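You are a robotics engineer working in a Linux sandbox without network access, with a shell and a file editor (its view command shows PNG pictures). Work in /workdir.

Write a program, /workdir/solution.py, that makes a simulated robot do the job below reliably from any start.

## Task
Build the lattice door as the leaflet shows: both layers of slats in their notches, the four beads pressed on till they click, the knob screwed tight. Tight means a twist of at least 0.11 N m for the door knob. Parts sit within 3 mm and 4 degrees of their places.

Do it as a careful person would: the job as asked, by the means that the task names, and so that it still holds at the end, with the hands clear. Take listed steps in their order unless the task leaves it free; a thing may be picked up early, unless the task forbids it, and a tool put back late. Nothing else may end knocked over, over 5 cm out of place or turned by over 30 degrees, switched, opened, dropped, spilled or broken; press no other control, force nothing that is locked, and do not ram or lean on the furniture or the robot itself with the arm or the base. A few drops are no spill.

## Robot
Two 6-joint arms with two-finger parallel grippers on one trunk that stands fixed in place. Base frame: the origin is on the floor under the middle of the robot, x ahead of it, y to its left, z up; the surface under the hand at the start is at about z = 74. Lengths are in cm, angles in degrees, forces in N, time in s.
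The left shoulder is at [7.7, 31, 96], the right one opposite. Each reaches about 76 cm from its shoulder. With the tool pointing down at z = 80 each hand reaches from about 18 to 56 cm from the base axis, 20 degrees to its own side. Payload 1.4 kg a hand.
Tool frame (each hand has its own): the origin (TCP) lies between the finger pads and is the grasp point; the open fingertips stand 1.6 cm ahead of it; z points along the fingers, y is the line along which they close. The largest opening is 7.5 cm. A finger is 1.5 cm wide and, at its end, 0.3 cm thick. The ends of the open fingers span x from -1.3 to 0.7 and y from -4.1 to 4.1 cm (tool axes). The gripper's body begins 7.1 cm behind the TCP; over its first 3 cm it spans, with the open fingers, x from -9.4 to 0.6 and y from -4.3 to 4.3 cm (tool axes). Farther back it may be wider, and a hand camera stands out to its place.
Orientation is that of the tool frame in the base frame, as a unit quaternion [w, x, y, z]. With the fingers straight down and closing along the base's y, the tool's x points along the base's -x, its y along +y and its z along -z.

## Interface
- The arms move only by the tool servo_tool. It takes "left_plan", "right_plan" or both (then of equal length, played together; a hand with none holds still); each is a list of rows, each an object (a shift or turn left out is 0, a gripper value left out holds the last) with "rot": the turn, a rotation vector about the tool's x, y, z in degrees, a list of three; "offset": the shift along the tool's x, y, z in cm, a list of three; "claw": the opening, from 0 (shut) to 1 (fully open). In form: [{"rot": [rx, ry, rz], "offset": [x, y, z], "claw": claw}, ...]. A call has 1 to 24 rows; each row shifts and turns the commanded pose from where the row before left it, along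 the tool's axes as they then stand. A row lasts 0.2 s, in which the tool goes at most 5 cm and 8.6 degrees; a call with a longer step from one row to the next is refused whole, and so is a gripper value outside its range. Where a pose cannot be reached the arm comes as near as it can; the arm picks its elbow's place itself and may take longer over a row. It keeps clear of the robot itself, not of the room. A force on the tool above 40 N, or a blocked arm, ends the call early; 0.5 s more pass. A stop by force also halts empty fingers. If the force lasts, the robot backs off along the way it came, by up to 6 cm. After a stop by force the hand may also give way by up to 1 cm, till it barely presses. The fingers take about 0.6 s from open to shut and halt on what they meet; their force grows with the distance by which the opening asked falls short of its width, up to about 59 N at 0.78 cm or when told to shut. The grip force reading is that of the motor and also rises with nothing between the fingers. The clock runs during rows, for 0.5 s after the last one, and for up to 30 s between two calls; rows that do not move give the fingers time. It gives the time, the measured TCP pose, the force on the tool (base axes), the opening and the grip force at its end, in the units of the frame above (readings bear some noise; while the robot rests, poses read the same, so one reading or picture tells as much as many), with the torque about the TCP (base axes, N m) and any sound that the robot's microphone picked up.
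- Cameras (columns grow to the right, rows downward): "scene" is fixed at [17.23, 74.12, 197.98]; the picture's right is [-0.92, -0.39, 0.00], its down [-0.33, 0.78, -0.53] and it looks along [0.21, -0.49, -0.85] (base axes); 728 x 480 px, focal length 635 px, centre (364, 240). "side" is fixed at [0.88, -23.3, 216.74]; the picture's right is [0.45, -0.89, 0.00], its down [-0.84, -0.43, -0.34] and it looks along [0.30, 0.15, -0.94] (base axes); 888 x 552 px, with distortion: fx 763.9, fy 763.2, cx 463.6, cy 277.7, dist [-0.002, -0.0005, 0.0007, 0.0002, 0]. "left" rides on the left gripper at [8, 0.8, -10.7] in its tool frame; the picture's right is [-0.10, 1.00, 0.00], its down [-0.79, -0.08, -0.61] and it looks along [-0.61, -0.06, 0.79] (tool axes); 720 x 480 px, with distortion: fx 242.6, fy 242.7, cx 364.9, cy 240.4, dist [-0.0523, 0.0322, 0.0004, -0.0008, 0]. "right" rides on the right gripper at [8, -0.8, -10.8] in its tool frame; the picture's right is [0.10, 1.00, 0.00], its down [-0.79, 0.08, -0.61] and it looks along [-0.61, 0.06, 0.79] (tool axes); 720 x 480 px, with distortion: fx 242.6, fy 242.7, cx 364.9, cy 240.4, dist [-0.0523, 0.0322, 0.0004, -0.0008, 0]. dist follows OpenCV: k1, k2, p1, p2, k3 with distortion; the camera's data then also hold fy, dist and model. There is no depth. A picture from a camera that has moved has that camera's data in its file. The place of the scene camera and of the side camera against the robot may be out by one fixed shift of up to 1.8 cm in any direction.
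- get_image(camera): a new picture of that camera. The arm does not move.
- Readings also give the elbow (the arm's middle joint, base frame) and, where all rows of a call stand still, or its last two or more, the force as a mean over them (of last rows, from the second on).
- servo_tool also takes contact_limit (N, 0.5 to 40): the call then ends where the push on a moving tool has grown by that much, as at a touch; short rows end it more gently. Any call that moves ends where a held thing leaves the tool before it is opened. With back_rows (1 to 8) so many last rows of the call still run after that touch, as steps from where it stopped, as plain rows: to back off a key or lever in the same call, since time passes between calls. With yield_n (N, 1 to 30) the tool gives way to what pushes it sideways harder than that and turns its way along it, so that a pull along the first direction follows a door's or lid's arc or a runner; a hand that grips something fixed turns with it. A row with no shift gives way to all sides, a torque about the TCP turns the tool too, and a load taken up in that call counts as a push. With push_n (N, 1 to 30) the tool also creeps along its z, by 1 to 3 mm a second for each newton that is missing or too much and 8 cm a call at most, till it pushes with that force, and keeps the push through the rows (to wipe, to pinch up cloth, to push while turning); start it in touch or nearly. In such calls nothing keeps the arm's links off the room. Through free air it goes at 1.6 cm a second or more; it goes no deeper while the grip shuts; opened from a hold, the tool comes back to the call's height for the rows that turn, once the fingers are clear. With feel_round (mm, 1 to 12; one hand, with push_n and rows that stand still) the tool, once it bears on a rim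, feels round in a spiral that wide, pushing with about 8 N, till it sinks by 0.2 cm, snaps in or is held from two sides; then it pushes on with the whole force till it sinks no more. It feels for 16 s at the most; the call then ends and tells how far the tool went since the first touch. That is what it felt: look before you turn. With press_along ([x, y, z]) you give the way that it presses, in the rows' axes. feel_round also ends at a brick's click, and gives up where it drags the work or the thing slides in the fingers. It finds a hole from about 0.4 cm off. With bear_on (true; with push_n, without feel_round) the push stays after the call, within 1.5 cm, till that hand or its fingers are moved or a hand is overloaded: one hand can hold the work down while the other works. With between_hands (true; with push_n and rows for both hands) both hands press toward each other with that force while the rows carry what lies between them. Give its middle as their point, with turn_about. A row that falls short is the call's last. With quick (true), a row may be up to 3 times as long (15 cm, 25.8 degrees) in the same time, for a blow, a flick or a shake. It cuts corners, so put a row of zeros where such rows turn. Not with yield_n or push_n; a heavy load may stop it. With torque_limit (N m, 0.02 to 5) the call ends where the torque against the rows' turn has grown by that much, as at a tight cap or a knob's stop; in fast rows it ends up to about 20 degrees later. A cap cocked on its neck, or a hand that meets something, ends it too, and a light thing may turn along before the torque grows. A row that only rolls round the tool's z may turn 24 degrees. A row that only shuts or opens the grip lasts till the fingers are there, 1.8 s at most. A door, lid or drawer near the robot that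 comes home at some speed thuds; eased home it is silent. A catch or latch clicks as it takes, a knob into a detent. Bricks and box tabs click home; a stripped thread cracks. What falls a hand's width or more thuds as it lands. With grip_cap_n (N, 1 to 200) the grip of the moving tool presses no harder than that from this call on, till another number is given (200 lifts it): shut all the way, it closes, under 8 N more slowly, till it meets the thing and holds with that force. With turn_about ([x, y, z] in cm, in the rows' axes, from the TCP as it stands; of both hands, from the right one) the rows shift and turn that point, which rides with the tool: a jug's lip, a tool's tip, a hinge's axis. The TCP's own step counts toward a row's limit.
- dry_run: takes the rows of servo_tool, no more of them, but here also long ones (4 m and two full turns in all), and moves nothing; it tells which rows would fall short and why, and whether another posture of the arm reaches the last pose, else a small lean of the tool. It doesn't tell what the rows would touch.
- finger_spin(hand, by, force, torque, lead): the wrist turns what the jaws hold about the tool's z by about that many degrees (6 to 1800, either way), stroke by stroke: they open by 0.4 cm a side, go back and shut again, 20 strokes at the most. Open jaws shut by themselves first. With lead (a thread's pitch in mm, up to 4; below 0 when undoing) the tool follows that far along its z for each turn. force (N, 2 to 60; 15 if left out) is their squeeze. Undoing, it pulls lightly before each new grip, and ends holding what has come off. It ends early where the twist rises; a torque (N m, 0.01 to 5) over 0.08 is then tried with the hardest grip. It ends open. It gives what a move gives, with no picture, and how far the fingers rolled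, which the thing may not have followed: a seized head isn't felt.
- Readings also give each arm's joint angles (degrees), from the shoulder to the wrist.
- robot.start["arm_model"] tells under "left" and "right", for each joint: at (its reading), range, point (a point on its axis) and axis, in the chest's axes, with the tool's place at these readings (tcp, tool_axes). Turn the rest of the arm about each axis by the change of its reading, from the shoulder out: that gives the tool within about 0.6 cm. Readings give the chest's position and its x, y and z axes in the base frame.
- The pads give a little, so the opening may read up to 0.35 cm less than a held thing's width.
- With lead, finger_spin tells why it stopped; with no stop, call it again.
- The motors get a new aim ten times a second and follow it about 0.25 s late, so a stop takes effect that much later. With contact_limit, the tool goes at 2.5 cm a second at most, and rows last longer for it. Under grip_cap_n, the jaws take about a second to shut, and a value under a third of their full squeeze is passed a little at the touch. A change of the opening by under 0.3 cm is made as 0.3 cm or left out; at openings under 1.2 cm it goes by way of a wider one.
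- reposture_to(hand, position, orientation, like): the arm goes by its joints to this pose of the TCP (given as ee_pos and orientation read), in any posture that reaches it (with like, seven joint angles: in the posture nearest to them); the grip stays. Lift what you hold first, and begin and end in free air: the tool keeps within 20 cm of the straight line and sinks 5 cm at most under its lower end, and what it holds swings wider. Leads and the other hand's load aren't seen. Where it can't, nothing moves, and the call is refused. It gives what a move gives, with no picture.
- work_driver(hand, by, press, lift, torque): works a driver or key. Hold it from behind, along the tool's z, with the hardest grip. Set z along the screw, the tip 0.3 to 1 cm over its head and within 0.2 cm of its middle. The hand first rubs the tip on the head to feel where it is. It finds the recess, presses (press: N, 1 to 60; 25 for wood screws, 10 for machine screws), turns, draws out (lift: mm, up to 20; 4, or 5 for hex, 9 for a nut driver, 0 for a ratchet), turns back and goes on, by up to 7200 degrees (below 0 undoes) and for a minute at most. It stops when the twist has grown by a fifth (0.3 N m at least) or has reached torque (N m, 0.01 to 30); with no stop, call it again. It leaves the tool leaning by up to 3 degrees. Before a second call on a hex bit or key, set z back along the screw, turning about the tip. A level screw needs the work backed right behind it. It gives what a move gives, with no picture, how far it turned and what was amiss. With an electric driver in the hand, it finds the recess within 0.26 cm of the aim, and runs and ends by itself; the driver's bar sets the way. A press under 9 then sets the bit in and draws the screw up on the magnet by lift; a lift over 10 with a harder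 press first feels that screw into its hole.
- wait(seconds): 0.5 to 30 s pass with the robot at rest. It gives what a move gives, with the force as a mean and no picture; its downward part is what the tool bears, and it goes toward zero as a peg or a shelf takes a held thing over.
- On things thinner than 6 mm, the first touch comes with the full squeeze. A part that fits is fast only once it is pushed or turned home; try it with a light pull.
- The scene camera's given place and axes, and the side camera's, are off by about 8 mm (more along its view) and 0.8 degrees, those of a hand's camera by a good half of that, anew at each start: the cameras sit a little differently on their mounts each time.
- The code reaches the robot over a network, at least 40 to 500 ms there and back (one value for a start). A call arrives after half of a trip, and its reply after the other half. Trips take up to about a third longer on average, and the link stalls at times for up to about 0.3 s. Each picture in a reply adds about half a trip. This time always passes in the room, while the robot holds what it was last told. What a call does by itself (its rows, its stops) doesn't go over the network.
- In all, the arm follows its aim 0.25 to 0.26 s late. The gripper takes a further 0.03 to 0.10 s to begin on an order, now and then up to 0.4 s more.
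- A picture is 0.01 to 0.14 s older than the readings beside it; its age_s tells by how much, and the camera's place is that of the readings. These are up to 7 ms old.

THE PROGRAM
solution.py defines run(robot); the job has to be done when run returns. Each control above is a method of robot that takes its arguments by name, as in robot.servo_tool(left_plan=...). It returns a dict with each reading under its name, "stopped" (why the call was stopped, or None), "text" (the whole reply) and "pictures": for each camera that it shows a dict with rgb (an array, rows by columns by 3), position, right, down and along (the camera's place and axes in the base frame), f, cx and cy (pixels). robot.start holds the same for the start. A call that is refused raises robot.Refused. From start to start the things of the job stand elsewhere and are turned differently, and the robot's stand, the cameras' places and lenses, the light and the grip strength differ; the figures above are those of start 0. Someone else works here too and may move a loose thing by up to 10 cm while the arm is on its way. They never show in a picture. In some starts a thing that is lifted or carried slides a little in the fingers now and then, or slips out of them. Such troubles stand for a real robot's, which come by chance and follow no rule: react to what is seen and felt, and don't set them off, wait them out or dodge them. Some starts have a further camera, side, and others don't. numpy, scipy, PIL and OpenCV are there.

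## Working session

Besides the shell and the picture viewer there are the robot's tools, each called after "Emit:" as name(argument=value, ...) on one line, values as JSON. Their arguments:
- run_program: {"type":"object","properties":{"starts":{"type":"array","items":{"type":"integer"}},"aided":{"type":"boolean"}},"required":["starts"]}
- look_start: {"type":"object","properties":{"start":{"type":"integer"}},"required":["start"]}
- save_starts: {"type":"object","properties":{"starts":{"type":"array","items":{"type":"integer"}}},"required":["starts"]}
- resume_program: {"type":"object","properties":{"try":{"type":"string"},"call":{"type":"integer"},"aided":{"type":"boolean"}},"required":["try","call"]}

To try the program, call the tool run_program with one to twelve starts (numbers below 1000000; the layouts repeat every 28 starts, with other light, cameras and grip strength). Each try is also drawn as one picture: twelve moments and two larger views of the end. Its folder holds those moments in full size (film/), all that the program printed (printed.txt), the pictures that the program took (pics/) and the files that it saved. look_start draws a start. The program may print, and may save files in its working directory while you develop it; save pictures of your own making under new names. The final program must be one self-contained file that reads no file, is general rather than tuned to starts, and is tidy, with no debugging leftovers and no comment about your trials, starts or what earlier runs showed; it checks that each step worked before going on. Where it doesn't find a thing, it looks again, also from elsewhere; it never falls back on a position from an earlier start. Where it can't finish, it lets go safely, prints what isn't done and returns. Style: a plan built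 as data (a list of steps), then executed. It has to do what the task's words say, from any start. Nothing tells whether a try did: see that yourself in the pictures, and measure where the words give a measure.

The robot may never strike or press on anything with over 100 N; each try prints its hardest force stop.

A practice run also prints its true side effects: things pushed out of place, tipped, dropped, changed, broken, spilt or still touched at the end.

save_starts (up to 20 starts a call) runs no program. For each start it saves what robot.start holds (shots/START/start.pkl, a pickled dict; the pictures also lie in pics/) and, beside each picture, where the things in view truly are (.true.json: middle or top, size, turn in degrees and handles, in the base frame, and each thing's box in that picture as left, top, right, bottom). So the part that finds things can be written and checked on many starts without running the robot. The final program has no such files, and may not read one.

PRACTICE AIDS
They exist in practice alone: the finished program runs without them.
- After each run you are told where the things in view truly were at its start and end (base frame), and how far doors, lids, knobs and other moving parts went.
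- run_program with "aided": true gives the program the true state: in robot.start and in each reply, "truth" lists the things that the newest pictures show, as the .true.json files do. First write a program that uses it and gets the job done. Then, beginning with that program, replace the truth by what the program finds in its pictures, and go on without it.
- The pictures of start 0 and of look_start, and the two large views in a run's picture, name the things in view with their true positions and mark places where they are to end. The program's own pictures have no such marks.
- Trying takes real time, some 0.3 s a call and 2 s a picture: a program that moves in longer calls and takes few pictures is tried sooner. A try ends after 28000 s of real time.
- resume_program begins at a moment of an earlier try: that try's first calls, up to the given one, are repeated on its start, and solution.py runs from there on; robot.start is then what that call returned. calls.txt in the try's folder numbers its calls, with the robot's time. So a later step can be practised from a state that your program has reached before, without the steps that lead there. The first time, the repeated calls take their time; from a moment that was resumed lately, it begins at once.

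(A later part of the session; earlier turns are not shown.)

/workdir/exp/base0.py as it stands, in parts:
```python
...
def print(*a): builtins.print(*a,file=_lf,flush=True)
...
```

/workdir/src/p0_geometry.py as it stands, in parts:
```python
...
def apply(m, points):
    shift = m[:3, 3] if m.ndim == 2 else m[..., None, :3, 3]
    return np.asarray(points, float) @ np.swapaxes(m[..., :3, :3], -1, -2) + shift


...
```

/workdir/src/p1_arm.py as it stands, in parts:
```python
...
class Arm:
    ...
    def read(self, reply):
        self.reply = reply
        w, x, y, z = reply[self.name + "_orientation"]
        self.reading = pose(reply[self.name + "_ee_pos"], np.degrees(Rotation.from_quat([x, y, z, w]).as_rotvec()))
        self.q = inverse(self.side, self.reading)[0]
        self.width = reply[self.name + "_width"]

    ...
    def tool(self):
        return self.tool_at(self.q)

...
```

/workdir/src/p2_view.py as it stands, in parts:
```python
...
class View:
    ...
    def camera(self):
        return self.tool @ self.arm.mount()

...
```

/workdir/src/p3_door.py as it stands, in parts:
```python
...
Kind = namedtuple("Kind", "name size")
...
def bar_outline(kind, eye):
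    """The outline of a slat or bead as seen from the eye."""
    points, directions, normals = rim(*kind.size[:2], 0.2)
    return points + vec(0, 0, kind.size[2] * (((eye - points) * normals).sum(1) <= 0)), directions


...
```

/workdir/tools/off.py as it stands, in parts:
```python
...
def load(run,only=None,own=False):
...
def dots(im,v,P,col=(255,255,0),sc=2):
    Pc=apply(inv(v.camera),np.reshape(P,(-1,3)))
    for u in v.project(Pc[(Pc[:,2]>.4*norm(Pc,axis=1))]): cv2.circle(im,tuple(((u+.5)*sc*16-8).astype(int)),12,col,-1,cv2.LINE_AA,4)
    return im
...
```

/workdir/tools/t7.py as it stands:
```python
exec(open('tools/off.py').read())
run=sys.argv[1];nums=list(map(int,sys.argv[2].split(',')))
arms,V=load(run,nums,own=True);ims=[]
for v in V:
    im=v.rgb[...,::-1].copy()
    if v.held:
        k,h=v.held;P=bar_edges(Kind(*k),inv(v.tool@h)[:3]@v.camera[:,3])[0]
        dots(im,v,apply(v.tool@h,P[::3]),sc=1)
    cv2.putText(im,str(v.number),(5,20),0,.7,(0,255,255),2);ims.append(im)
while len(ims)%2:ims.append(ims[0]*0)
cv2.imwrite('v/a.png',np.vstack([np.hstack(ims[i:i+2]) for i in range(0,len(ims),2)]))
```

Emit:
run_program(starts=[1,2,4,5,7,9,12,14], aided=true)

```text
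start 1: the program ran to its end; ended at 1190 s after 667 calls; force stops 0; side effects: none; picture: runs/026_start1/film.png
truly, at the start (base frame, cm): door frame middle [52.2, 2.6, 75.8], turned -89.0 degrees; long slat middle [48.0, 19.5, 74.4], turned 0.0 degrees; medium slat middle [49.0, 23.9, 74.4], turned 4.0 degrees; medium slat middle [48.7, 28.6, 74.4], turned -3.0 degrees; short slat middle [35.0, 36.6, 74.4], turned 89.0 degrees; short slat middle [66.7, 33.4, 74.4], turned -9.0 degrees; long slat middle [46.8, -17.9, 74.4], turned -14.0 degrees; medium slat middle [32.6, 0.6, 74.4], turned -86.0 degrees; medium slat middle [49.0, -27.1, 74.4], turned 12.0 degrees; short slat middle [36.5, -33.2, 74.4], turned 3.0 degrees; short slat middle [56.2, -33.4, 74.4], turned -1.0 degrees; long bead middle [51.0, 38.8, 74.5], turned 3.0 degrees; short bead middle [49.7, 51.7, 74.5], turned 53.0 degrees; long bead middle [48.0, -38.0, 74.5], turned 0.0 degrees; short bead middle [42.6, -45.2, 74.5], turned 94.0 degrees; door knob middle [36.6, 47.4, 75.2], turned -115.0 degrees
truly, at the end (base frame, cm): door frame middle [43.2, 1.7, 75.8], turned -89.0 degrees; long slat middle [43.1, 2.0, 75.2], turned -44.0 degrees; medium slat middle [46.0, 5.0, 75.2], turned -44.0 degrees; medium slat middle [40.4, -0.8, 75.2], turned -44.0 degrees; short slat middle [48.7, 7.9, 75.2], turned -44.0 degrees; short slat middle [37.4, 7.6, 76.1], turned 46.0 degrees; long slat middle [43.1, 2.1, 76.1], turned 46.0 degrees; medium slat middle [46.0, -0.7, 76.1], turned -134.0 degrees; medium slat middle [40.2, 4.8, 76.1], turned 46.0 degrees; short slat middle [37.6, -3.8, 75.2], turned -44.0 degrees; short slat middle [49.0, -3.4, 76.1], turned 46.0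 degrees; long bead middle [53.2, 2.3, 77.1], turned -89.0 degrees; short bead middle [43.0, 12.1, 77.1], turned 91.0 degrees; long bead middle [33.2, 1.9, 77.1], turned 91.0 degrees; short bead middle [43.4, -7.9, 77.1], turned 91.0 degrees; door knob middle [42.9, 14.9, 78.3], turned -149.0 degrees
lay one lower medium slat: the fingers missed the medium slat
press on one long bead: stopped in row 7 (right hand): the held thing left the tool; the commanded pose is now the measured one
The lattice door is built.

start 2: the program ran to its end; ended at 871 s after 519 calls; force stops 0; side effects: none; picture: runs/026_start2/film.png
truly, at the start (base frame, cm): door frame middle [51.7, 1.9, 75.8], turned 91.0 degrees; long slat middle [36.3, 32.4, 74.4], turned 82.0 degrees; medium slat middle [52.3, 20.9, 74.4], turned 3.0 degrees; medium slat middle [66.4, 25.4, 74.4], turned 179.0 degrees; short slat middle [48.6, 56.3, 74.4], turned -149.0 degrees; short slat middle [49.8, 31.9, 74.4], turned -15.0 degrees; long slat middle [51.8, -17.2, 74.4], turned 2.0 degrees; medium slat middle [46.7, -23.4, 74.4], turned 3.0 degrees; medium slat middle [55.9, -28.6, 74.4], turned 0.0 degrees; short slat middle [54.6, -33.3, 74.4], turned 1.0 degrees; short slat middle [44.6, -45.4, 74.4], turned -152.0 degrees; long bead middle [53.2, 37.2, 74.5], turned 1.0 degrees; short bead middle [62.6, 42.9, 74.5], turned -84.0 degrees; long bead middle [56.4, -37.5, 74.5], turned 0.0 degrees; short bead middle [63.4, -47.9, 74.5], turned -50.0 degrees; door knob middle [43.8, 43.2, 75.2], turned 126.0 degrees
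truly, at the end (base frame, cm): door frame middle [46.2, 1.1, 75.8], turned 93.0 degrees; long slat middle [46.2, 0.8, 75.2], turned -42.0 degrees; medium slat middle [49.0, 3.8, 75.2], turned -42.0 degrees; medium slat middle [43.3, 3.5, 76.1], turned -132.0 degrees; short slat middle [51.6, 6.7, 75.2], turned 138.0 degrees; short slat middle [40.3, 6.2, 76.1], turned 48.0 degrees; long slat middle [46.2, 0.8, 76.1], turned 48.0 degrees; medium slat middle [43.6, -2.2, 75.2], turned -42.0 degrees; medium slat middle [49.2, -1.9, 76.1], turned 48.0 degrees; short slat middle [52.2, -4.6, 76.1], turned 48.0 degrees; short slat middle [40.9, -5.2, 75.2], turned 138.0 degrees; long bead middle [56.2, 1.3, 77.1], turned -87.0 degrees; short bead middle [62.6, 42.9, 74.5], turned -84.0 degrees; long bead middle [36.3, 0.3, 77.1], turned 93.0 degrees; short bead middle [63.4, -47.9, 74.5], turned -50.0 degrees; door knob middle [43.8, 43.2, 75.2], turned 126.0 degrees
press on one long bead: the door frame is not where it was
press on one long bead: no long bead is to be seen
press on one long bead: no long bead is to be seen
press on one long bead: no long bead is to be seen
press on one long bead: no long bead is to be seen
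press on one long bead: no long bead is to be seen
Not done: press on one long bead; press on one short bead; press on one short bead; bring the stud within reach; screw the knob tight

start 4: the program ran to its end; ended at 1007 s after 608 calls; force stops 0; side effects: none; picture: runs/026_start4/film.png
truly, at the start (base frame, cm): door frame middle [47.3, 0.1, 75.8], turned -85.0 degrees; long slat middle [42.5, 18.3, 74.4], turned 0.0 degrees; medium slat middle [41.8, 23.5, 74.4], turned 2.0 degrees; medium slat middle [49.6, 32.7, 74.4], turned 0.0 degrees; short slat middle [25.5, 30.9, 74.4], turned -100.0 degrees; short slat middle [46.2, 52.3, 74.4], turned -166.0 degrees; long slat middle [43.3, -19.5, 74.4], turned -5.0 degrees; medium slat middle [54.3, -26.9, 74.4], turned -3.0 degrees; medium slat middle [24.2, -26.7, 74.4], turned 89.0 degrees; short slat middle [34.3, -30.2, 74.4], turned 17.0 degrees; short slat middle [62.0, -37.0, 74.4], turned -163.0 degrees; long bead middle [32.9, 44.6, 74.5], turned -86.0 degrees; short bead middle [52.2, 42.7, 74.5], turned -85.0 degrees; long bead middle [49.1, -52.9, 74.5], turned -30.0 degrees; short bead middle [39.4, -38.5, 74.5], turned -97.0 degrees; door knob middle [61.5, 20.9, 75.2], turned -38.0 degrees
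truly, at the end (base frame, cm): door frame middle [42.9, 0.1, 75.8], turned -87.0 degrees; long slat middle [42.9, 0.5, 75.2], turned -42.0 degrees; medium slat middle [39.9, 3.1, 76.1], turned 48.0 degrees; medium slat middle [45.6, 3.4, 75.2], turned -42.0 degrees; short slat middle [37.0, 5.8, 76.1], turned -132.0 degrees; short slat middle [48.3, 6.4, 75.2], turned 138.0 degrees; long slat middle [42.9, 0.4, 76.1], turned 48.0 degrees; medium slat middle [45.9, -2.2, 76.1], turned 48.0 degrees; medium slat middle [40.2, -2.5, 75.2], turned 138.0 degrees; short slat middle [37.5, -5.6, 75.2], turned -42.0 degrees; short slat middle [48.8, -4.9, 76.1], turned -132.0 degrees; long bead middle [52.9, 0.9, 77.1], turned 93.0 degrees; short bead middle [42.4, 10.4, 77.1], turned -87.0 degrees; long bead middle [32.9, -0.1, 77.1], turned 93.0 degrees; short bead middle [43.4, -9.5, 77.1], turned -87.0 degrees; door knob middle [42.3, 13.2, 78.3], turned -152.0 degrees
lay one upper short slat: the fingers missed the short slat
The lattice door is built.

start 5: the program ran to its end; ended at 739 s after 488 calls; force stops 0; side effects: none; picture: runs/026_start5/film.png
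truly, at the start (base frame, cm): door frame middle [50.8, -16.0, 75.8], turned -84.0 degrees; long slat middle [47.3, 4.7, 74.4], turned -5.0 degrees; medium slat middle [56.6, 9.8, 74.4], turned -2.0 degrees; medium slat middle [47.2, 13.8, 74.4], turned 1.0 degrees; short slat middle [34.7, 23.5, 74.4], turned -149.0 degrees; short slat middle [57.0, 18.6, 74.4], turned 1.0 degrees; long slat middle [47.6, -35.3, 74.4], turned 0.0 degrees; medium slat middle [46.0, -39.0, 74.4], turned 0.0 degrees; medium slat middle [51.4, -42.6, 74.4], turned 2.0 degrees; short slat middle [39.3, -47.9, 74.4], turned 9.0 degrees; short slat middle [53.9, -47.1, 74.4], turned -5.0 degrees; long bead middle [53.6, 41.5, 74.5], turned -2.0 degrees; short bead middle [63.1, 29.2, 74.5], turned 131.0 degrees; long bead middle [49.8, -53.5, 74.5], turned 3.0 degrees; short bead middle [60.2, -61.5, 74.5], turned -111.0 degrees; door knob middle [32.0, 35.6, 75.2], turned 7.0 degrees
truly, at the end (base frame, cm): door frame middle [41.4, -17.2, 75.8], turned -85.0 degrees; long slat middle [44.3, 2.6, 75.3], turned 0.0 degrees; medium slat middle [56.6, 9.8, 74.4], turned -2.0 degrees; medium slat middle [47.2, 13.8, 74.4], turned 1.0 degrees; short slat middle [34.7, 23.5, 74.4], turned -149.0 degrees; short slat middle [57.0, 18.6, 74.4], turned 1.0 degrees; long slat middle [44.6, 2.3, 74.4], turned 0.0 degrees; medium slat middle [46.0, -39.0, 74.4], turned 0.0 degrees; medium slat middle [51.4, -42.6, 74.4], turned 2.0 degrees; short slat middle [39.3, -47.9, 74.4], turned 9.0 degrees; short slat middle [53.9, -47.1, 74.4], turned -5.0 degrees; long bead middle [53.6, 41.5, 74.5], turned -2.0 degrees; short bead middle [63.1, 29.2, 74.5], turned 131.0 degrees; long bead middle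 [49.8, -53.5, 74.5], turned 3.0 degrees; short bead middle [60.2, -61.5, 74.5], turned -111.0 degrees; door knob middle [32.0, 35.6, 75.2], turned 7.0 degrees
draw the frame near: the door frame is not where it was
lay one lower long slat: the fingers missed the long slat
lay one lower long slat: the lower long slat does not drop into its notches
lay one lower long slat: the lower long slat does not drop into its notches
lay one lower long slat: the lower long slat does not drop into its notches
lay one lower long slat: the long slat is not where it was
lay one lower long slat: the long slat is not where it was
Not done: lay one lower long slat; lay one lower medium slat; lay one lower medium slat; lay one lower short slat; lay one lower short slat; lay one upper long slat; lay one upper medium slat; lay one upper medium slat; lay one upper short slat; lay one upper short slat; press on one long bead; press on one long bead; press on one short bead; press on one short bead; bring the stud within reach; screw the knob tight

start 7: the program ran to its end; ended at 1040 s after 669 calls; force stops 1, the hardest at 40 N; side effects: none; picture: runs/026_start7/film.png
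truly, at the start (base frame, cm): door frame middle [52.3, -6.2, 75.8], turned -91.0 degrees; long slat middle [44.4, 12.7, 74.4], turned 0.0 degrees; medium slat middle [42.3, 39.0, 74.4], turned -8.0 degrees; medium slat middle [48.9, 22.8, 74.4], turned -10.0 degrees; short slat middle [32.4, 26.4, 74.4], turned 105.0 degrees; short slat middle [46.9, 32.2, 74.4], turned -166.0 degrees; long slat middle [47.1, -24.5, 74.4], turned -1.0 degrees; medium slat middle [46.0, -29.0, 74.4], turned 0.0 degrees; medium slat middle [48.8, -33.1, 74.4], turned 4.0 degrees; short slat middle [38.7, -37.6, 74.4], turned -3.0 degrees; short slat middle [29.6, -27.2, 74.4], turned 92.0 degrees; long bead middle [73.7, 24.8, 74.5], turned 170.0 degrees; short bead middle [48.5, 48.2, 74.5], turned -119.0 degrees; long bead middle [53.0, -44.5, 74.5], turned 179.0 degrees; short bead middle [55.3, -55.2, 74.5], turned -56.0 degrees; door knob middle [33.1, 49.9, 75.2], turned -42.0 degrees
truly, at the end (base frame, cm): door frame middle [48.5, -38.2, 75.8], turned -157.0 degrees; long slat middle [48.8, -38.1, 75.2], turned -112.0 degrees; medium slat middle [50.3, -34.4, 76.1], turned -22.0 degrees; medium slat middle [52.4, -39.6, 75.2], turned -113.0 degrees; short slat middle [51.8, -30.6, 76.1], turned 158.0 degrees; short slat middle [56.1, -41.1, 75.2], turned 68.0 degrees; long slat middle [48.7, -38.1, 76.1], turned -22.0 degrees; medium slat middle [45.0, -36.5, 75.2], turned -112.0 degrees; medium slat middle [47.2, -41.7, 76.1], turned -22.0 degrees; short slat middle [41.3, -35.0, 75.2], turned -112.0 degrees; short slat middle [45.7, -45.4, 76.1], turned -22.0 degrees; long bead middle [44.9, -28.8, 77.1], turned 23.0 degrees; short bead middle [58.0, -34.2, 77.1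], turned -158.0 degrees; long bead middle [52.6, -47.3, 77.1], turned -158.0 degrees; short bead middle [39.5, -41.9, 77.1], turned -157.0 degrees; door knob middle [33.1, 49.9, 75.2], turned -42.0 degrees
press on one long bead: stopped in row 6 (left hand): the held thing left the tool; the commanded pose is now the measured one
press on one long bead: the long bead does not click
press on one short bead: stopped in row 5 (right hand): the force on the tool passed its limit at 40 N (the readings are from after the stop); the commanded pose is now the measured one
press on one short bead: the door frame is not to be seen
press on one short bead: the door frame is not to be seen
press on one short bead: the door frame is not to be seen
press on one short bead: the door frame is not to be seen
press on one short bead: the door frame is not to be seen
Not done: press on one short bead; bring the stud within reach; screw the knob tight

start 9: the program ran to its end; ended at 1355 s after 719 calls; force stops 2, the hardest at 40 N; side effects: none; picture: runs/026_start9/film.png
truly, at the start (base frame, cm): door frame middle [44.7, -4.6, 75.8], turned 88.0 degrees; long slat middle [47.3, 14.1, 74.4], turned 1.0 degrees; medium slat middle [39.3, 18.7, 74.4], turned 4.0 degrees; medium slat middle [44.6, 25.3, 74.4], turned -169.0 degrees; short slat middle [44.6, 50.3, 74.4], turned -46.0 degrees; short slat middle [46.4, 36.9, 74.4], turned -173.0 degrees; long slat middle [54.7, -24.4, 74.4], turned -2.0 degrees; medium slat middle [37.7, -31.4, 74.4], turned -178.0 degrees; medium slat middle [45.3, -42.0, 74.4], turned -173.0 degrees; short slat middle [27.5, -39.9, 74.4], turned 32.0 degrees; short slat middle [62.6, -34.8, 74.4], turned -156.0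 degrees; long bead middle [43.4, 31.4, 74.5], turned 1.0 degrees; short bead middle [67.5, 31.6, 74.5], turned -105.0 degrees; long bead middle [60.6, -50.0, 74.5], turned 15.0 degrees; short bead middle [36.1, -52.3, 74.5], turned -71.0 degrees; door knob middle [28.1, 45.0, 75.2], turned 78.0 degrees
truly, at the end (base frame, cm): door frame middle [42.5, -4.0, 75.8], turned 87.0 degrees; long slat middle [42.5, -4.3, 75.2], turned -48.0 degrees; medium slat middle [39.8, -1.3, 76.1], turned 42.0 degrees; medium slat middle [45.4, -1.7, 75.2], turned 132.0 degrees; short slat middle [48.4, 1.0, 75.2], turned -48.0 degrees; short slat middle [37.1, 1.7, 76.1], turned -138.0 degrees; long slat middle [42.4, -4.3, 76.1], turned 42.0 degrees; medium slat middle [45.1, -7.3, 76.1], turned -138.0 degrees; medium slat middle [39.5, -7.0, 75.2], turned 132.0 degrees; short slat middle [36.5, -9.7, 75.2], turned -48.0 degrees; short slat middle [47.8, -10.3, 76.1], turned -138.0 degrees; long bead middle [32.5, -3.7, 77.1], turned -93.0 degrees; short bead middle [43.0, 5.7, 77.1], turned -93.0 degrees; long bead middle [52.5, -4.8, 77.1], turned 87.0 degrees; short bead middle [41.9, -14.3, 77.1], turned -93.0 degrees; door knob middle [41.8, -17.1, 78.3], turned -124.0 degrees
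press on one long bead: stopped in row 2 (right hand): the force on the tool passed its limit at 40 N (the readings are from after the stop); the commanded pose is now the measured one
press on one short bead: the short bead does not click
press on one short bead: stopped in row 5 (left hand): the force on the tool passed its limit at 40 N (the readings are from after the stop); the commanded pose is now the measured one
The lattice door is built.

start 12: the program ran to its end; ended at 797 s after 494 calls; force stops 0; side effects: none; picture: runs/026_start12/film.png
truly, at the start (base frame, cm): door frame middle [46.7, -12.9, 75.8], turned 179.0 degrees; long slat middle [48.0, 4.5, 74.4], turned 0.0 degrees; medium slat middle [47.1, 10.0, 74.4], turned -1.0 degrees; medium slat middle [49.0, 13.5, 74.4], turned 0.0 degrees; short slat middle [39.4, 19.8, 74.4], turned 5.0 degrees; short slat middle [45.1, 40.8, 74.4], turned 127.0 degrees; long slat middle [50.3, -35.0, 74.4], turned -1.0 degrees; medium slat middle [50.0, -39.6, 74.4], turned 2.0 degrees; medium slat middle [49.0, -43.5, 74.4], turned 0.0 degrees; short slat middle [32.3, -49.0, 74.4], turned 101.0 degrees; short slat middle [62.4, -47.4, 74.4], turned -1.0 degrees; long bead middle [60.0, 19.3, 74.5], turned -8.0 degrees; short bead middle [45.5, 27.6, 74.5], turned -110.0 degrees; long bead middle [52.4, -52.5, 74.5], turned 3.0 degrees; short bead middle [47.4, -71.4, 74.5], turned 170.0 degrees; door knob middle [29.1, 8.1, 75.2], turned -114.0 degrees
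truly, at the end (base frame, cm): door frame middle [42.7, -12.3, 75.8], turned 177.0 degrees; long slat middle [42.8, -12.4, 76.7], turned -49.0 degrees; medium slat middle [46.0, -9.8, 77.1], turned -49.0 degrees; medium slat middle [40.0, -15.0, 76.3], turned -48.0 degrees; short slat middle [37.7, -6.3, 75.2], turned 42.0 degrees; short slat middle [45.1, 40.8, 74.4], turned 127.0 degrees; long slat middle [43.1, -12.3, 75.2], turned 42.0 degrees; medium slat middle [45.7, -15.2, 75.2], turned 42.0 degrees; medium slat middle [40.4, -9.3, 75.2], turned 42.0 degrees; short slat middle [49.2, -17.3, 76.3], turned -145.0 degrees; short slat middle [62.4, -47.4, 74.4], turned -1.0 degrees; long bead middle [60.0, 19.3, 74.5], turned -8.0 degrees; short bead middle [45.5, 27.6, 74.5], turned -110.0 degrees; long bead middle [52.4, -52.5, 74.5], turned 3.0 degrees; short bead middle [47.4, -71.4, 74.5], turned 170.0 degrees; door knob middle [29.1, 8.1, 75.2], turned -114.0 degrees
lay one upper long slat: the upper long slat does not drop into its notches
lay one upper medium slat: the door frame is not where it was
lay one upper medium slat: no medium slat is to be seen
lay one upper medium slat: no medium slat is to be seen
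lay one upper medium slat: no medium slat is to be seen
lay one upper medium slat: no medium slat is to be seen
lay one upper medium slat: no medium slat is to be seen
Not done: lay one upper medium slat; lay one upper short slat; lay one upper short slat; press on one long bead; press on one long bead; press on one short bead; press on one short bead; bring the stud within reach; screw the knob tight

start 14: the program ran to its end; ended at 2393 s after 1165 calls; force stops 0; side effects: none; picture: runs/026_start14/film.png
truly, at the start (base frame, cm): door frame middle [44.1, -3.7, 75.8], turned -88.0 degrees; long slat middle [43.0, 14.5, 74.4], turned 0.0 degrees; medium slat middle [41.7, 19.9, 74.4], turned 1.0 degrees; medium slat middle [44.0, 23.5, 74.4], turned 0.0 degrees; short slat middle [35.5, 28.2, 74.4], turned -4.0 degrees; short slat middle [65.2, 38.0, 74.4], turned -173.0 degrees; long slat middle [47.5, -23.3, 74.4], turned -7.0 degrees; medium slat middle [39.9, -30.3, 74.4], turned -8.0 degrees; medium slat middle [52.6, -56.5, 74.4], turned 174.0 degrees; short slat middle [35.5, -43.5, 74.4], turned 69.0 degrees; short slat middle [26.0, -17.1, 74.4], turned -94.0 degrees; long bead middle [43.0, 33.0, 74.5], turned 0.0 degrees; short bead middle [35.0, 49.5, 74.5], turned 62.0 degrees; long bead middle [63.8, -34.6, 74.5], turned 171.0 degrees; short bead middle [58.7, -44.3, 74.5], turned -84.0 degrees; door knob middle [46.2, 38.3, 75.2], turned 160.0 degrees
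truly, at the end (base frame, cm): door frame middle [43.4, -3.1, 75.8], turned -90.0 degrees; long slat middle [43.4, -2.8, 75.2], turned -45.0 degrees; medium slat middle [40.6, 0.0, 76.1], turned 45.0 degrees; medium slat middle [46.2, 0.0, 75.2], turned -45.0 degrees; short slat middle [49.0, 2.9, 75.2], turned -45.0 degrees; short slat middle [49.1, -8.5, 76.2], turned -135.0 degrees; long slat middle [43.4, -2.9, 76.1], turned 45.0 degrees; medium slat middle [40.6, -5.7, 75.2], turned -45.0 degrees; medium slat middle [46.2, -5.7, 76.1], turned -135.0 degrees; short slat middle [37.7, -8.5, 75.2], turned 135.0 degrees; short slat middle [39.5, 1.8, 76.9], turned -155.0 degrees; long bead middle [33.4, -2.8, 77.2], turned -90.0 degrees; short bead middle [43.4, 7.2, 77.1], turned 90.0 degrees; long bead middle [53.4, -2.8, 77.1], turned -90.0 degrees; short bead middle [43.4, -12.8, 77.1], turned -90.0 degrees; door knob middle [43.4, 10.0, 78.3], turned 57.0 degrees
draw the frame near: the door frame is not where it was
press on one short bead: the short bead does not find its place
press on one short bead: the short bead does not find its place
press on one short bead: the short bead does not find its place
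screw the knob tight: stopped in row 6 (left hand): the held thing left the tool; the commanded pose is now the measured one
The lattice door is built.
```

```bash
cd /workdir; cat > tools/lg.sh <<'EOF'
#!/bin/sh
# lg.sh RUN FROMPATTERN N [all]
L=runs/$1/log.txt; n=$(grep -n -E "$2" $L | head -1 | cut -d: -f1)
if [ -n "$4" ]; then X='^found|^  |^$|^costs'; else X='^found| lag |^  |^$|^costs|^knobs|^settle'; fi
tail -n +$n $L | grep -v -E "$X" | sed -e 's/Traceback.*//' -e 's/  */ /g' -e 's/\[ /[/g' -e 's/^load fit \(\[[^]]*\]\).*\] \(SLID\)* *=>/load \1 \2=>/' | awk '/^view/{printf "%s ",$2;next}{print}' | cut -c1-190 | head -$3
EOF
chmod +x tools/lg.sh; tools/lg.sh 026_start2 "CHECKPOINT 12 " 22; echo; tools/lg.sh 026_start5 "CHECKPOINT 0 " 62
```

```text
CHECKPOINT 12 call 335 t 583.00
===== long bead [-0. -10.] long bead [53.66 37.28] 3.62 left [4.79 0. 1.72 -0. 35. -0. ]
84 bar fit 0.98 154 [0.36 0.03 -0.01 0. -0.01 0.35]
85 load [0.82 0.78 0.03 -0.04 0.06] => [0.03 -0.04 0.06]
86 load [0.84 0.83 0.01 -0.04 -0.16] => [0.01 -0.04 -0.16]
door fit 0.76 709 [-0.22 -0.06 -0.01 0.04 0.06 -0.29]
feel 0.00 0.00 [0.15 -0.02 0.55 0.21 2.46 -0.39]
feel 0.00 0.00 [-0.08 0.07 0.21 -0.02 0.73 -0.27]
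press 2 [7. 0.01 -0.02 -7.2 0.04 0.16] [-2.3, 1.5, 5.8]
press 3 [6.95 0. -0.14 -7.25 0.03 0.08] [-2.3, 1.6, 9.2]
press 4 [6.91 0.01 -0.25 -7.29 0.02 0.02] [-2.8, 3.2, 11.9]
press 5 [6.9 0. -0.32 -7.29 0. -0.02] [-5.6, 4.7, 14.8]
press 6 [6.86 0.01 -0.4 -7.34 0.03 0.01] [-8.0, 5.3, 17.5]
press 7 [6.8 -0.09 -0.68 -7.38 -0.12 0.07] [-8.7, 7.1, 19.3]
press 8 [6.62 -0.27 -0.81 -7.55 -0.31 0.09] [-8.7, 7.5, 22.3]
press 9 [6.5 -0.39 -0.87 -7.66 -0.43 0.12] [-8.0, 7.7, 25.2]
87 door fit 0.46 490 [0.96 -1.25 0.25 3.33 2.5 -3.9 ]
TROUBLE press on one long bead ):
<run_path>.Trouble: the door frame is not where it was
88 89 90 91 92 93 94 95 96 97 98 99 door search 0.87 1022 [46.3 0.86 73.89] 92.92
knob fit lying knob [-0.47 -0.09 302.34] contrast 1.62 [509, 933, 875, 874, 877, 934, 933]
TROUBLE press on one long bead 

CHECKPOINT 0 call 50 t 73.70
SHOVE [-9.8 -1.04 -0. ] right 0.31 [-0.94 -0.33 -0. ] [0. 0. -1.]
25 door fit 0.24 666 [0.79 0.34 0.03 0.22 -0.5 -0.42]
TROUBLE draw the frame near step.action(bench)
<run_path>.Trouble: the door frame is not where it was
26 27 28 29 30 31 32 33 34 35 36 37 door search 0.90 824 [42.03 -17.45 73.88] -84.17
knob fit lying knob [-0.36 0.06 186.75] contrast 1.62 [1268, 1602, 1604, 1763, 1764, 1764, 1603]
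CHECKPOINT 1 call 82 t 118.10
===== lower long slat [0. 0.] long slat [47.52 -35.15] 0.75 right [7.41 0. 1.72 -0. 10. -0. ]
38 bar fit 0.94 136 [-0.2 0.39 0.01 -0. -0. -0.51]
39 load [0.85 1. -0.01 0.03 0.38] => [-0.01 0.03 0.38]
40 load [0.88 1. -0.02 -0.03 0.16] => [-0.02 -0.03 0.16]
door fit 0.89 557 [0.05 -0.2 -0.03 -0.05 0.02 -0.14]
near end [-3.43 0.02 1.12 -0.04 3.24 0.11]
near end [0.02 -0.02 0.14 -0.28 3.62 -0.21]
41 door fit 0.88 546 [0.04 0.05 -0.02 0.06 0.07 -0.15]
CHECK [(50, 0.3), (6, 0.0)] [-0.03 -0.02 0.02 -0.26 0. 0.17]
TRUTH lower long slat [-0.02 -0.08 0.95] yaw -1.00 tilt 11 z [74.8, 77.7] frame [41.8, -17.8, 75.8] -84.00
42 load [0.8 0.95 -0.03 -0.02 0.15] => [-0.03 -0.02 0.15]
door fit 0.90 546 [0.02 -0.03 -0.01 -0. 0.03 0.07]
near end [-3.46 0.02 1.03 -0.04 3.39 -0.3 ]
near end [0.12 -0.05 0.19 -0.27 3.52 -0.16]
43 door fit 0.89 549 [0.01 0. -0.03 -0.02 0.01 -0.06]
CHECK [(50, 0.2), (6, 0.0)] [-0.15 -0.05 0.01 -0.25 0.03 0.26]
TRUTH lower long slat [-0.02 -0.08 0.95] yaw -1.00 tilt 11 z [74.8, 77.7] frame [41.8, -17.8, 75.8] -84.00
44 load [0.56 1. -0.01 -0.02 0.19] SLID=> [-0.17 -0.64 0.17]
door fit 0.89 549 [-0. 0. -0.02 0.02 0.07 0.01]
near end [-3.44 0.01 1.2 -0.15 3.14 -0.02]
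near end [0.03 -0.05 0.02 -0.3 3.67 -0.14]
45 door fit 0.90 546 [0.01 -0.01 -0.02 -0.01 -0.05 -0.06]
CHECK [(50, 0.3), (6, 0.0)] [-0.1 -0.06 0.02 -0.24 0.03 0.3 ]
TRUTH lower long slat [-0.02 -0.08 0.95] yaw -1.00 tilt 12 z [74.8, 77.7] frame [41.8, -17.8, 75.8] -84.00
TROUBLE lay one lower long slat 
<run_path>.Trouble: the fingers missed the long slat
46 47 48 49 50 51 52 53 54 55 56 57 door search 0.90 823 [42.11 -17.35 73.92] -84.39
knob fit lying knob [-0.36 0.03 186.17] contrast 1.62 [1315, 1616, 1617, 1765, 1765, 1765, 1618]
===== lower long slat [0. 0.] long slat [47.34 4.55] 1.13 right [7.41 0. 1.72 -0. 10. -0. ]
58 bar fit 0.91 139 [0.15 -0.21 0.01 0. 0. -0.59]
59 load [0.91 1. -0.11 0.03 0.16] => [-0.11 0.03 0.16]
60 load [0.88 1. -0.01 0.01 0.21] => [-0.01 0.01 0.21]
door fit 0.89 552 [0.04 -0.19 0. 0.12 0.03 -0.14]
near end [-3.35 0.09 1.14 0.02 3.2 0.14]
near end [0.07 0.06 0.6 -0.07 3.24 0.17]
61 door fit 0.87 547 [0.07 -0.04 -0.03 -0. 0.09 -0.11]
CHECK [(50, 0.32), (5, 0.0)] [0.02 0.12 -0.01 -0.07 0. 0.04]
TRUTH lower long slat [-0.02 -0.08 -0.05] yaw 0.00 tilt 0 z [74.8, 75.7] frame [41.9, -17.7, 75.8] -85.00
62 load [0.56 0.5 -0.05 -0.05 -0.21] SLID=> [0.06 -1.07 -5.08]
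door fit 0.90 546 [0.01 0.02 -0.01 0.04 -0.05 -0. ]
near end [-3.31 0.06 1.09 0.05 2.83 -0.03]
near end [0.12 -0.03 0.55 -0.17 3.3 0.28]
63 door fit 0.87 547 [0.01 -0.03 -0.01 -0.03 0.02 -0.04]
CHECK [(50, 0.32), (5, 0.0)] [-0. 0.13 -0.02 -0.07 -0. -0.03]
TRUTH lower long slat [-0.02 -0.08 -0.05] yaw 0.00 tilt 0 z [74.8, 75.7] frame [41.9, -17.7, 75.8] -85.00
64 load [0.66 0.6 0.12 -0.05 -0.09] SLID=> [0.16 -0.66 -2.79]
door fit 0.86 558 [0.02 0.02 -0.02 -0.02 -0.1 0.04]
near end [-3.43 -0.06 1.24 -0.16 3.13 0.08]
near end [0.03 -0.09 0.54 -0.42 3.89 -0. ]
65 door fit 0.86 545 [-0.02 0.01 -0.02 0.05 0.05 0.01]
CHECK [(50, 0.32), (7, 0.0)] [0.1 -0.01 0.01 -0.01 0.01 0.21]
TRUTH lower long slat [0.26 -0.11 0.95] yaw 0.00 tilt 4 z [74.8, 77.6] frame [41.9, -17.7, 75.8] -85.00
TROUBLE lay one lower long slat 
<run_path>.Trouble: the lower long slat does not drop into its notches
```

```bash
cd /workdir; python3 tools/t7.py runs/026_start5 40,41,44,61; cp v/a.png v/b.png; tools/lg.sh 026_start5 "^view 40 " 14 all
```

```text
40 load [0.88 1. -0.02 -0.03 0.16] => [-0.02 -0.03 0.16]
door fit 0.89 557 [0.05 -0.2 -0.03 -0.05 0.02 -0.14]
right t 138 at [38.78 -14.99 78.23] lag [0.1 -0.09 0.17] [-0.06 -0.05 -0.11] w 1.69 
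near end [-3.43 0.02 1.12 -0.04 3.24 0.11]
right t 140 at [36.04 -12.8 77.99] lag [0.29 -0.3 -0.07] [-0.21 -0.33 0.15] w 1.69 
right t 142 at [36.1 -12.81 77.29] lag [0.27 -0.24 0.31] [-0.23 -0.63 0.26] w 1.69 
near end [0.02 -0.02 0.14 -0.28 3.62 -0.21]
right t 142 at [36.09 -12.82 77.23] lag [0.26 -0.25 0.25] [-0.06 -0.46 0.13] w 2.20 
right t 145 at [35.91 -12.82 77.06] lag [0.08 -0.25 0.08] [0.09 -0.39 0.12] w 2.20 
right t 146 at [35.89 -12.79 77.06] lag [0.06 -0.22 0.08] [0.07 -0.13 0.23] w 2.88 
right t 147 at [35.74 -12.78 82.43] lag [-0.09 -0.21 -0.28] [0.45 -0.02 0.05] w 2.88 
right t 151 at [37.97 -18.77 82.84] lag [-0.02 -0.17 0.08] [0.01 -0.17 0.26] w 7.50 
41 door fit 0.88 546 [0.04 0.05 -0.02 0.06 0.07 -0.15]
CHECK [(50, 0.3), (6, 0.0)] [-0.03 -0.02 0.02 -0.26 0. 0.17]
```

View /workdir/v/b.png

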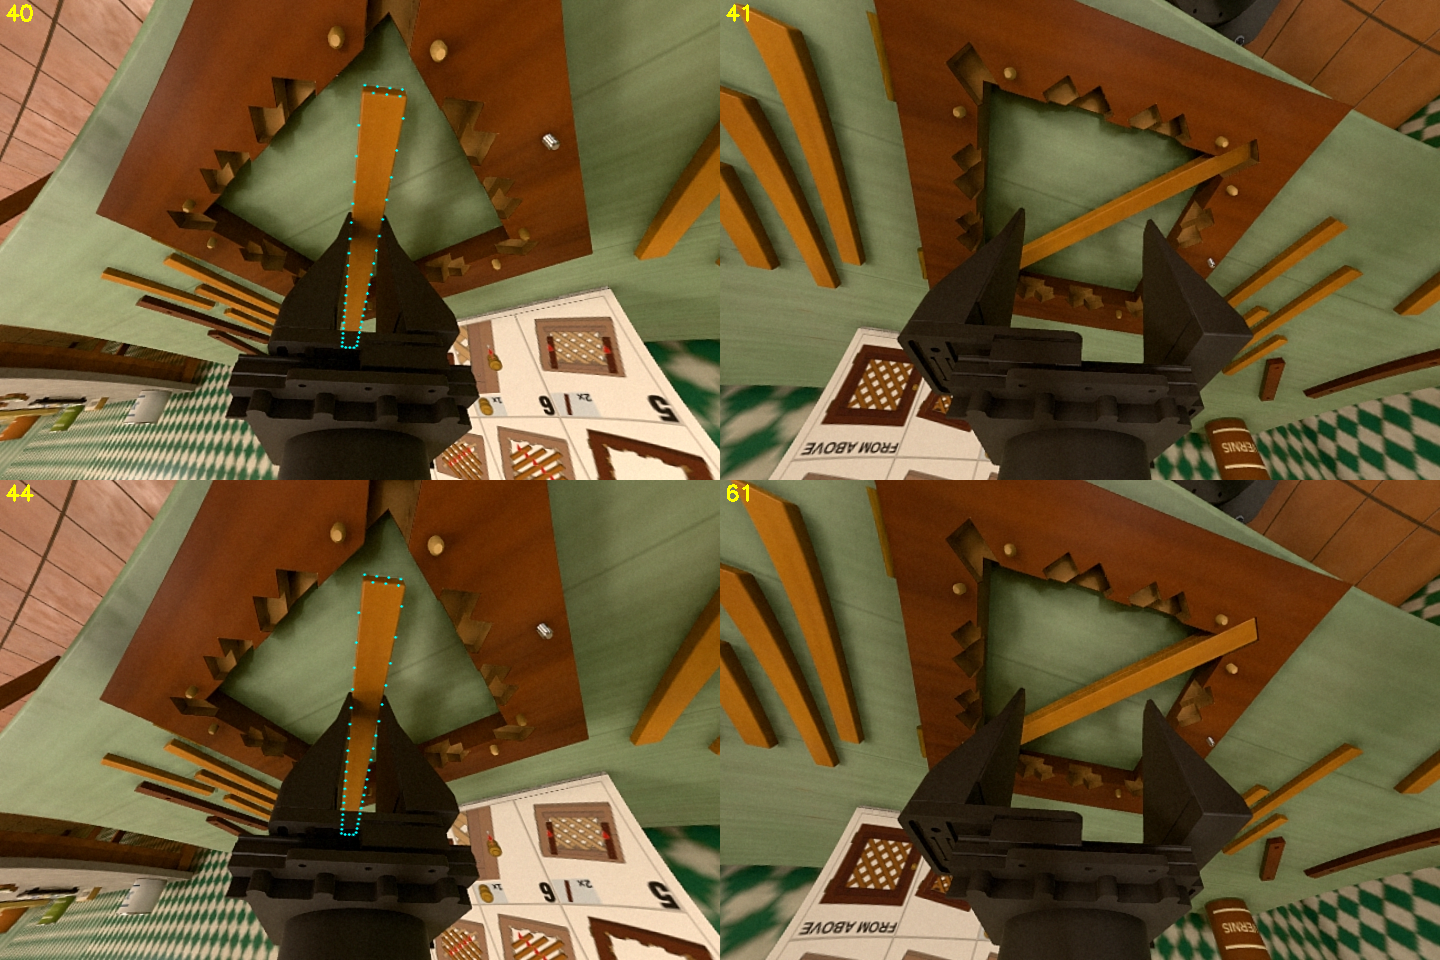

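```bash
cd /workdir; tools/lg.sh 026_start2 "^view 86 " 40 all | grep -v "^settle\|^press" | head -24; echo; cat > tools/chk.py <<'EOF'
import sys,re,glob
for f in sorted(glob.glob(f'runs/{sys.argv[1]}_*/log.txt')):
    L=open(f).read().split('\n');out=[];view=0
    for i,l in enumerate(L):
        if l.startswith('view'):view=l.split()[1]
        if l.startswith('CHECK ['):
            t=next((x for x in L[i+1:i+4] if x.startswith('TRUTH')),None)
            if not t:continue
            name=t[6:t.index('[')].split();z=eval(t[t.index(' z ')+3:t.index('frame')]);floor={'lower':74.8,'upper':75.7}.get(name[0],76.6)
            ok=abs(z[0]-floor)<.15 and z[1]-z[0]<1.15
            h=eval(l[6:l.index(']')+1])
            out.append(f"{'' if ok else '**BAD'+str(z)}{name[0][0]}{name[1][0]}{view}:"+'/'.join(f'{int(b*100)}({a})' if a<20 else f'{int(b*100)}' for a,b in h))
    print(f[5:-8],' '.join(out))
EOF
python3 tools/chk.py 026
```

```text
86 load [0.84 0.83 0.01 -0.04 -0.16] => [0.01 -0.04 -0.16]
door fit 0.76 709 [-0.22 -0.06 -0.01 0.04 0.06 -0.29]
left t 603 at [55.38 6.48 80.2 ] lag [-0.05 0.29 -0.18] [0.17 0.35 0.12] w 2.27 
left t 604 at [55.4 6.23 80.16] lag [-0.07 0.25 -0.1 ] [0.3 0.53 0.02] w 2.27 
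left t 605 at [55.52 6.1 79.88] lag [0.02 0.15 -0.15] [0.05 0.44 0.11] w 2.27 
left t 606 at [55.26 6.26 79.47] lag [-0.18 0.25 -0.44] [0.26 0.55 -0.06] w 2.27 
left t 609 at [55.49 6.34 78.76] lag [0.07 -0.16 -0.09] [0.48 -0.25 0.27] w 2.27 
feel 0.00 0.00 [0.15 -0.02 0.55 0.21 2.46 -0.39]
left t 611 at [55.39 6.06 78.57] lag [-0.05 0.13 0.33] [0.21 -0.29 0.32] w 2.27 
feel 0.00 0.00 [-0.08 0.07 0.21 -0.02 0.73 -0.27]
left t 613 at [55.42 6.04 78.43] lag [-0.02 0.13 1.89] [0.15 -0.28 0.17] w 2.27 
left t 615 at [55.43 5.99 78.32] lag [-0.01 0.09 2.78] [0.15 -0.44 0.17] w 2.27 
left t 616 at [55.43 5.96 78.22] lag [-0.01 0.07 3.68] [0.12 -0.61 0.09] w 2.27 
left t 618 at [55.45 5.96 78.15] lag [-0.01 0.08 4.61] [0.25 -0.79 -0.05] w 2.27 
left t 620 at [55.45 5.93 78.09] lag [-0.01 0.06 5.55] [0.47 -1.23 -0.14] w 2.27 
left t 622 at [55.58 5.93 77.86] lag [0.12 0.08 6.33] [0.8 -2.61 -0.63] w 2.27 heard: snap
left t 623 at [55.76 5.78 77.76] lag [0.3 -0.06 7.24] [0.72 -3.19 -0.62] w 2.27 
left t 625 at [55.89 5.68 77.72] lag [0.42 -0.15 8.2 ] [0.71 -3.55 -0.63] w 2.27 
left t 627 at [55.82 5.74 78.38] lag [0.38 -0.18 -0.14] [0.14 -2.61 -0.06] w 2.27 
left t 628 at [55.6 5.95 78.38] lag [0.16 0.03 -0.15] [-0.07 -1.4 -0.21] w 3.48 
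left t 630 at [55.42 5.93 82.59] lag [-0.02 -0. -0.11] [0.31 -0.29 0.12] w 3.48 
left t 633 at [52.68 3.61 82.28] lag [-0.09 0.24 -0.3 ] [0.32 0.25 0.41] w 7.47 
87 door fit 0.46 490 [0.96 -1.25 0.25 3.33 2.5 -3.9 ]
TROUBLE press on one long bead ):

026_start1 ll43:80/100(7) lm60:82/100(17) lm64:90/100(19) ls68:68/79 ls72:78/91 ul76:86/100(8) um80:100/95(19) **BAD[75.7, 77.6]um84:56/53(19) us88:100/95 us92:100/100 lb96:60/27 lb114:75/70 sb118:89/81 sb122:74/70
026_start12 ll41:84/100(6) lm45:94/100 lm49:82/100 **BAD[74.7, 78.0]ls53:40/42 ls57:76/76 **BAD[74.8, 75.7]ul61:78/0(7) **BAD[74.8, 75.7]ul63:72/0(7) **BAD[74.8, 75.7]ul65:72/14(7) **BAD[74.8, 75.7]ul81:98/43(7) **BAD[75.6, 78.5]um85:36/34
026_start14 ll56:82/100(8) lm60:94/100(18) lm64:86/100(17) ls68:62/85 ls72:74/91 ul76:88/100(8) um80:100/100(15) um84:94/100(19) **BAD[75.7, 77.6]us88:88/84 us94:100/100 lb98:68/26(19) lb102:72/82 sb151:85/84 sb155:86/91
026_start2 **BAD[74.8, 77.7]ll41:20/0(8) ll43:84/100(13) lm47:90/100(17) lm51:84/100(19) ls55:74/80 ls59:74/90 ul63:96/100(10) um67:100/100 um71:100/100(17) us75:100/100 us79:100/100 lb83:77/74
026_start4 ll41:82/100(6) lm45:74/100(17) lm49:80/100(12) ls53:78/100 ls57:72/86 ul61:94/93(14) um65:100/100(15) um69:100/100 us86:100/95 us90:100/100 lb94:68/88(17) lb98:68/57 sb102:88/92 sb106:75/44
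026_start5 **BAD[74.8, 77.7]ll41:30/0(6) **BAD[74.8, 77.7]ll43:20/0(6) **BAD[74.8, 77.7]ll45:30/0(6) ll61:32/0(5) ll63:32/0(5) **BAD[74.8, 77.6]ll65:32/0(7) **BAD[74.8, 77.8]ll81:10/20(5) **BAD[74.8, 77.7]ll83:30/20(5) ll85:44/0(4) **BAD[74.0, 77.8]ll101:28/28(7) **BAD[74.8, 77.6]ll103:8/0(6) **BAD[74.8, 77.6]ll105:22/0(6)
026_start7 ll41:82/100(9) lm45:92/95 lm49:80/100(17) ls53:76/94 ls57:76/91 ul61:94/86(7) um65:100/100(15) um69:94/88(17) us73:100/100 us77:100/97 lb81:66/41 lb113:76/72 sb117:60/50
026_start9 ll41:86/100(4) lm45:86/100(14) lm49:94/100 ls53:78/88 ls57:66/80 ul61:86/100(6) um65:100/100(15) um69:100/100(13) us73:100/100 us77:98/100 lb81:89/68 lb100:56/84 sb119:85/71 sb138:92/86
```

```bash
cd /workdir; cat > tools/mv.py <<'EOF'
exec(open('tools/off.py').read())
ims=[]
for a in sys.argv[1:]:
    run,n=a.split(':');arms,V=load('runs/'+run,[int(n)],own=True);v=V[0];im=v.rgb[...,::-1].copy()
    if v.held and 'knob' not in v.held[0][0]:
        k,h=v.held;dots(im,v,apply(v.tool@h,bar_outline(Kind(*k),inv(v.tool@h)[:3]@v.camera[:,3])[0][::3]),sc=1)
    cv2.putText(im,a[4:],(5,20),0,.7,(0,255,255),2);ims.append(im)
while len(ims)%2:ims.append(ims[0]*0)
cv2.imwrite('v/a.png',np.vstack([np.hstack(ims[i:i+2]) for i in range(0,len(ims),2)]))
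EOF
python3 tools/mv.py 026_start14:88 026_start12:53 026_start1:84 026_start14:94; for a in "14 85" "12 50" "1 81"; do set -- $a; tools/lg.sh 026_start$1 "^view $2 " 9; done;  tools/lg.sh 026_start14 "^view 89 " 16
```

```text
85 bar fit 1.00 150 [-0.31 -0.05 0. -0. -0. -0.35]
86 load [0.85 1. -0.04 0.02 0.16] => [-0.04 0.02 0.16]
87 load [0.82 0.8 0.03 0.01 0.25] => [0.03 0.01 0.25]
door fit 0.85 655 [0.08 0.06 0.04 0.04 0.05 -0.19]
near end [-1.21 0.52 0.02 0.27 7.78 -0.1 ]
near end [-0.73 0.24 -0.16 0.4 5.36 -0.32]
88 door fit 0.84 782 [-0.06 -0.09 0.11 -0.06 0.14 0.3 ]
CHECK [(50, 0.88), (44, 0.84)] [0. 0.17 -0.02 -0.12 0.26 1.77]
TRUTH upper short slat [0.6 -0.48 0.55] yaw -1.00 tilt 5 z [75.7, 77.6] frame [43.2, -3.0, 75.8] -89.00
50 bar fit 0.95 150 [-0.09 0.04 -0.01 -0. -0.01 0.12]
51 load [0.91 1. 0.01 -0.01 -0.24] => [0.01 -0.01 -0.24]
52 load [0.86 1. 0.01 -0.02 0.35] => [0.01 -0.02 0.35]
door fit 0.81 588 [-0.04 -0.15 0.06 -0.06 -0.05 0.39]
near end [-1.09 0.02 1.66 0.27 7.77 -0.4 ]
near end [-0.96 0.35 1.12 0.4 9.72 -0.06]
53 door fit 0.94 464 [-0.03 -0.04 -0.04 0.33 0.17 -0.12]
CHECK [(50, 0.4), (43, 0.42)] [0.04 0.04 -0.01 -0.05 0.08 0.61]
TRUTH lower short slat [-0.83 0.12 1.05] yaw -4.00 tilt 14 z [74.7, 78.0] frame [42.7, -12.3, 75.8] 177.00
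81 bar fit 0.89 150 [-0.06 -0.05 0.03 0.01 0.01 -1.59]
82 load [0.88 1. 0.02 0.02 0.05] => [0.02 0.02 0.05]
83 load [0.85 0.95 0.04 0.01 -0.04] => [0.04 0.01 -0.04]
door fit 0.74 693 [0.08 0.2 -0.03 0.04 -0.08 -0.19]
near end [-1.1 -0.22 0.15 -0.34 4.33 -0.01]
near end [-0.01 -0. -0.02 -0.83 2.76 -0.46]
84 door fit 0.76 603 [-0.07 -0.11 -0.03 0.01 -0.26 0.11]
CHECK [(50, 0.56), (19, 0.53)] [-0.03 -0.12 0.01 0.25 0.11 0.71]
TRUTH upper medium slat [0.03 0.15 0.45] yaw 0.00 tilt 11 z [75.7, 77.6] frame [42.9, 1.9, 75.8] -88.00
89 bar fit 0.91 150 [-0.37 -0.27 0.04 0. 0.01 -0.02]
90 load [0.85 0.5 -0.12 0.1 0.62] => [-0.12 0.1 0.37]
===== upper short slat [5.66 5.66] short slat [27. -22.5] 1.72 right [-0.49 0. 1.72 -0. 15. -0. ]
91 bar fit 0.95 150 [0.32 -0.09 -0.01 0. -0.01 1.6 ]
92 load [0.85 0.75 0.01 -0.03 0.05] => [0.01 -0.03 0.05]
93 load [0.77 0.5 0.01 -0.03 0.17] => [0.01 -0.03 0.17]
door fit 0.72 711 [-0.05 0.03 0.12 -0.1 0.1 -0. ]
near end [-1.06 0.06 0.29 0.64 7.63 -0.41]
near end [-0.07 0.11 0. -0.27 4.07 -0.06]
94 door fit 0.75 464 [0.03 0.05 0.01 -0.07 -0.34 0.03]
CHECK [(50, 1.0), (41, 1.0)] [-0.05 0.03 -0.03 0.37 0.01 0.01]
TRUTH upper short slat [0.17 0.1 -0.05] yaw 0.00 tilt 0 z [75.7, 76.6] frame [43.2, -3.0, 75.8] -89.00
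CHECKPOINT 11 call 349 t 605.50
===== long bead [0. 10.] long bead [64.2 -34.7] 3.20 right [4.7 0. 1.72 -0. 30. -0. ]
95 bar fit 0.89 171 [0.05 0.13 0.03 -0. 0.01 -0.07]
96 load [0.82 0.69 -0.13 0.11 0.45] => [-0.13 0.11 0.45]
```

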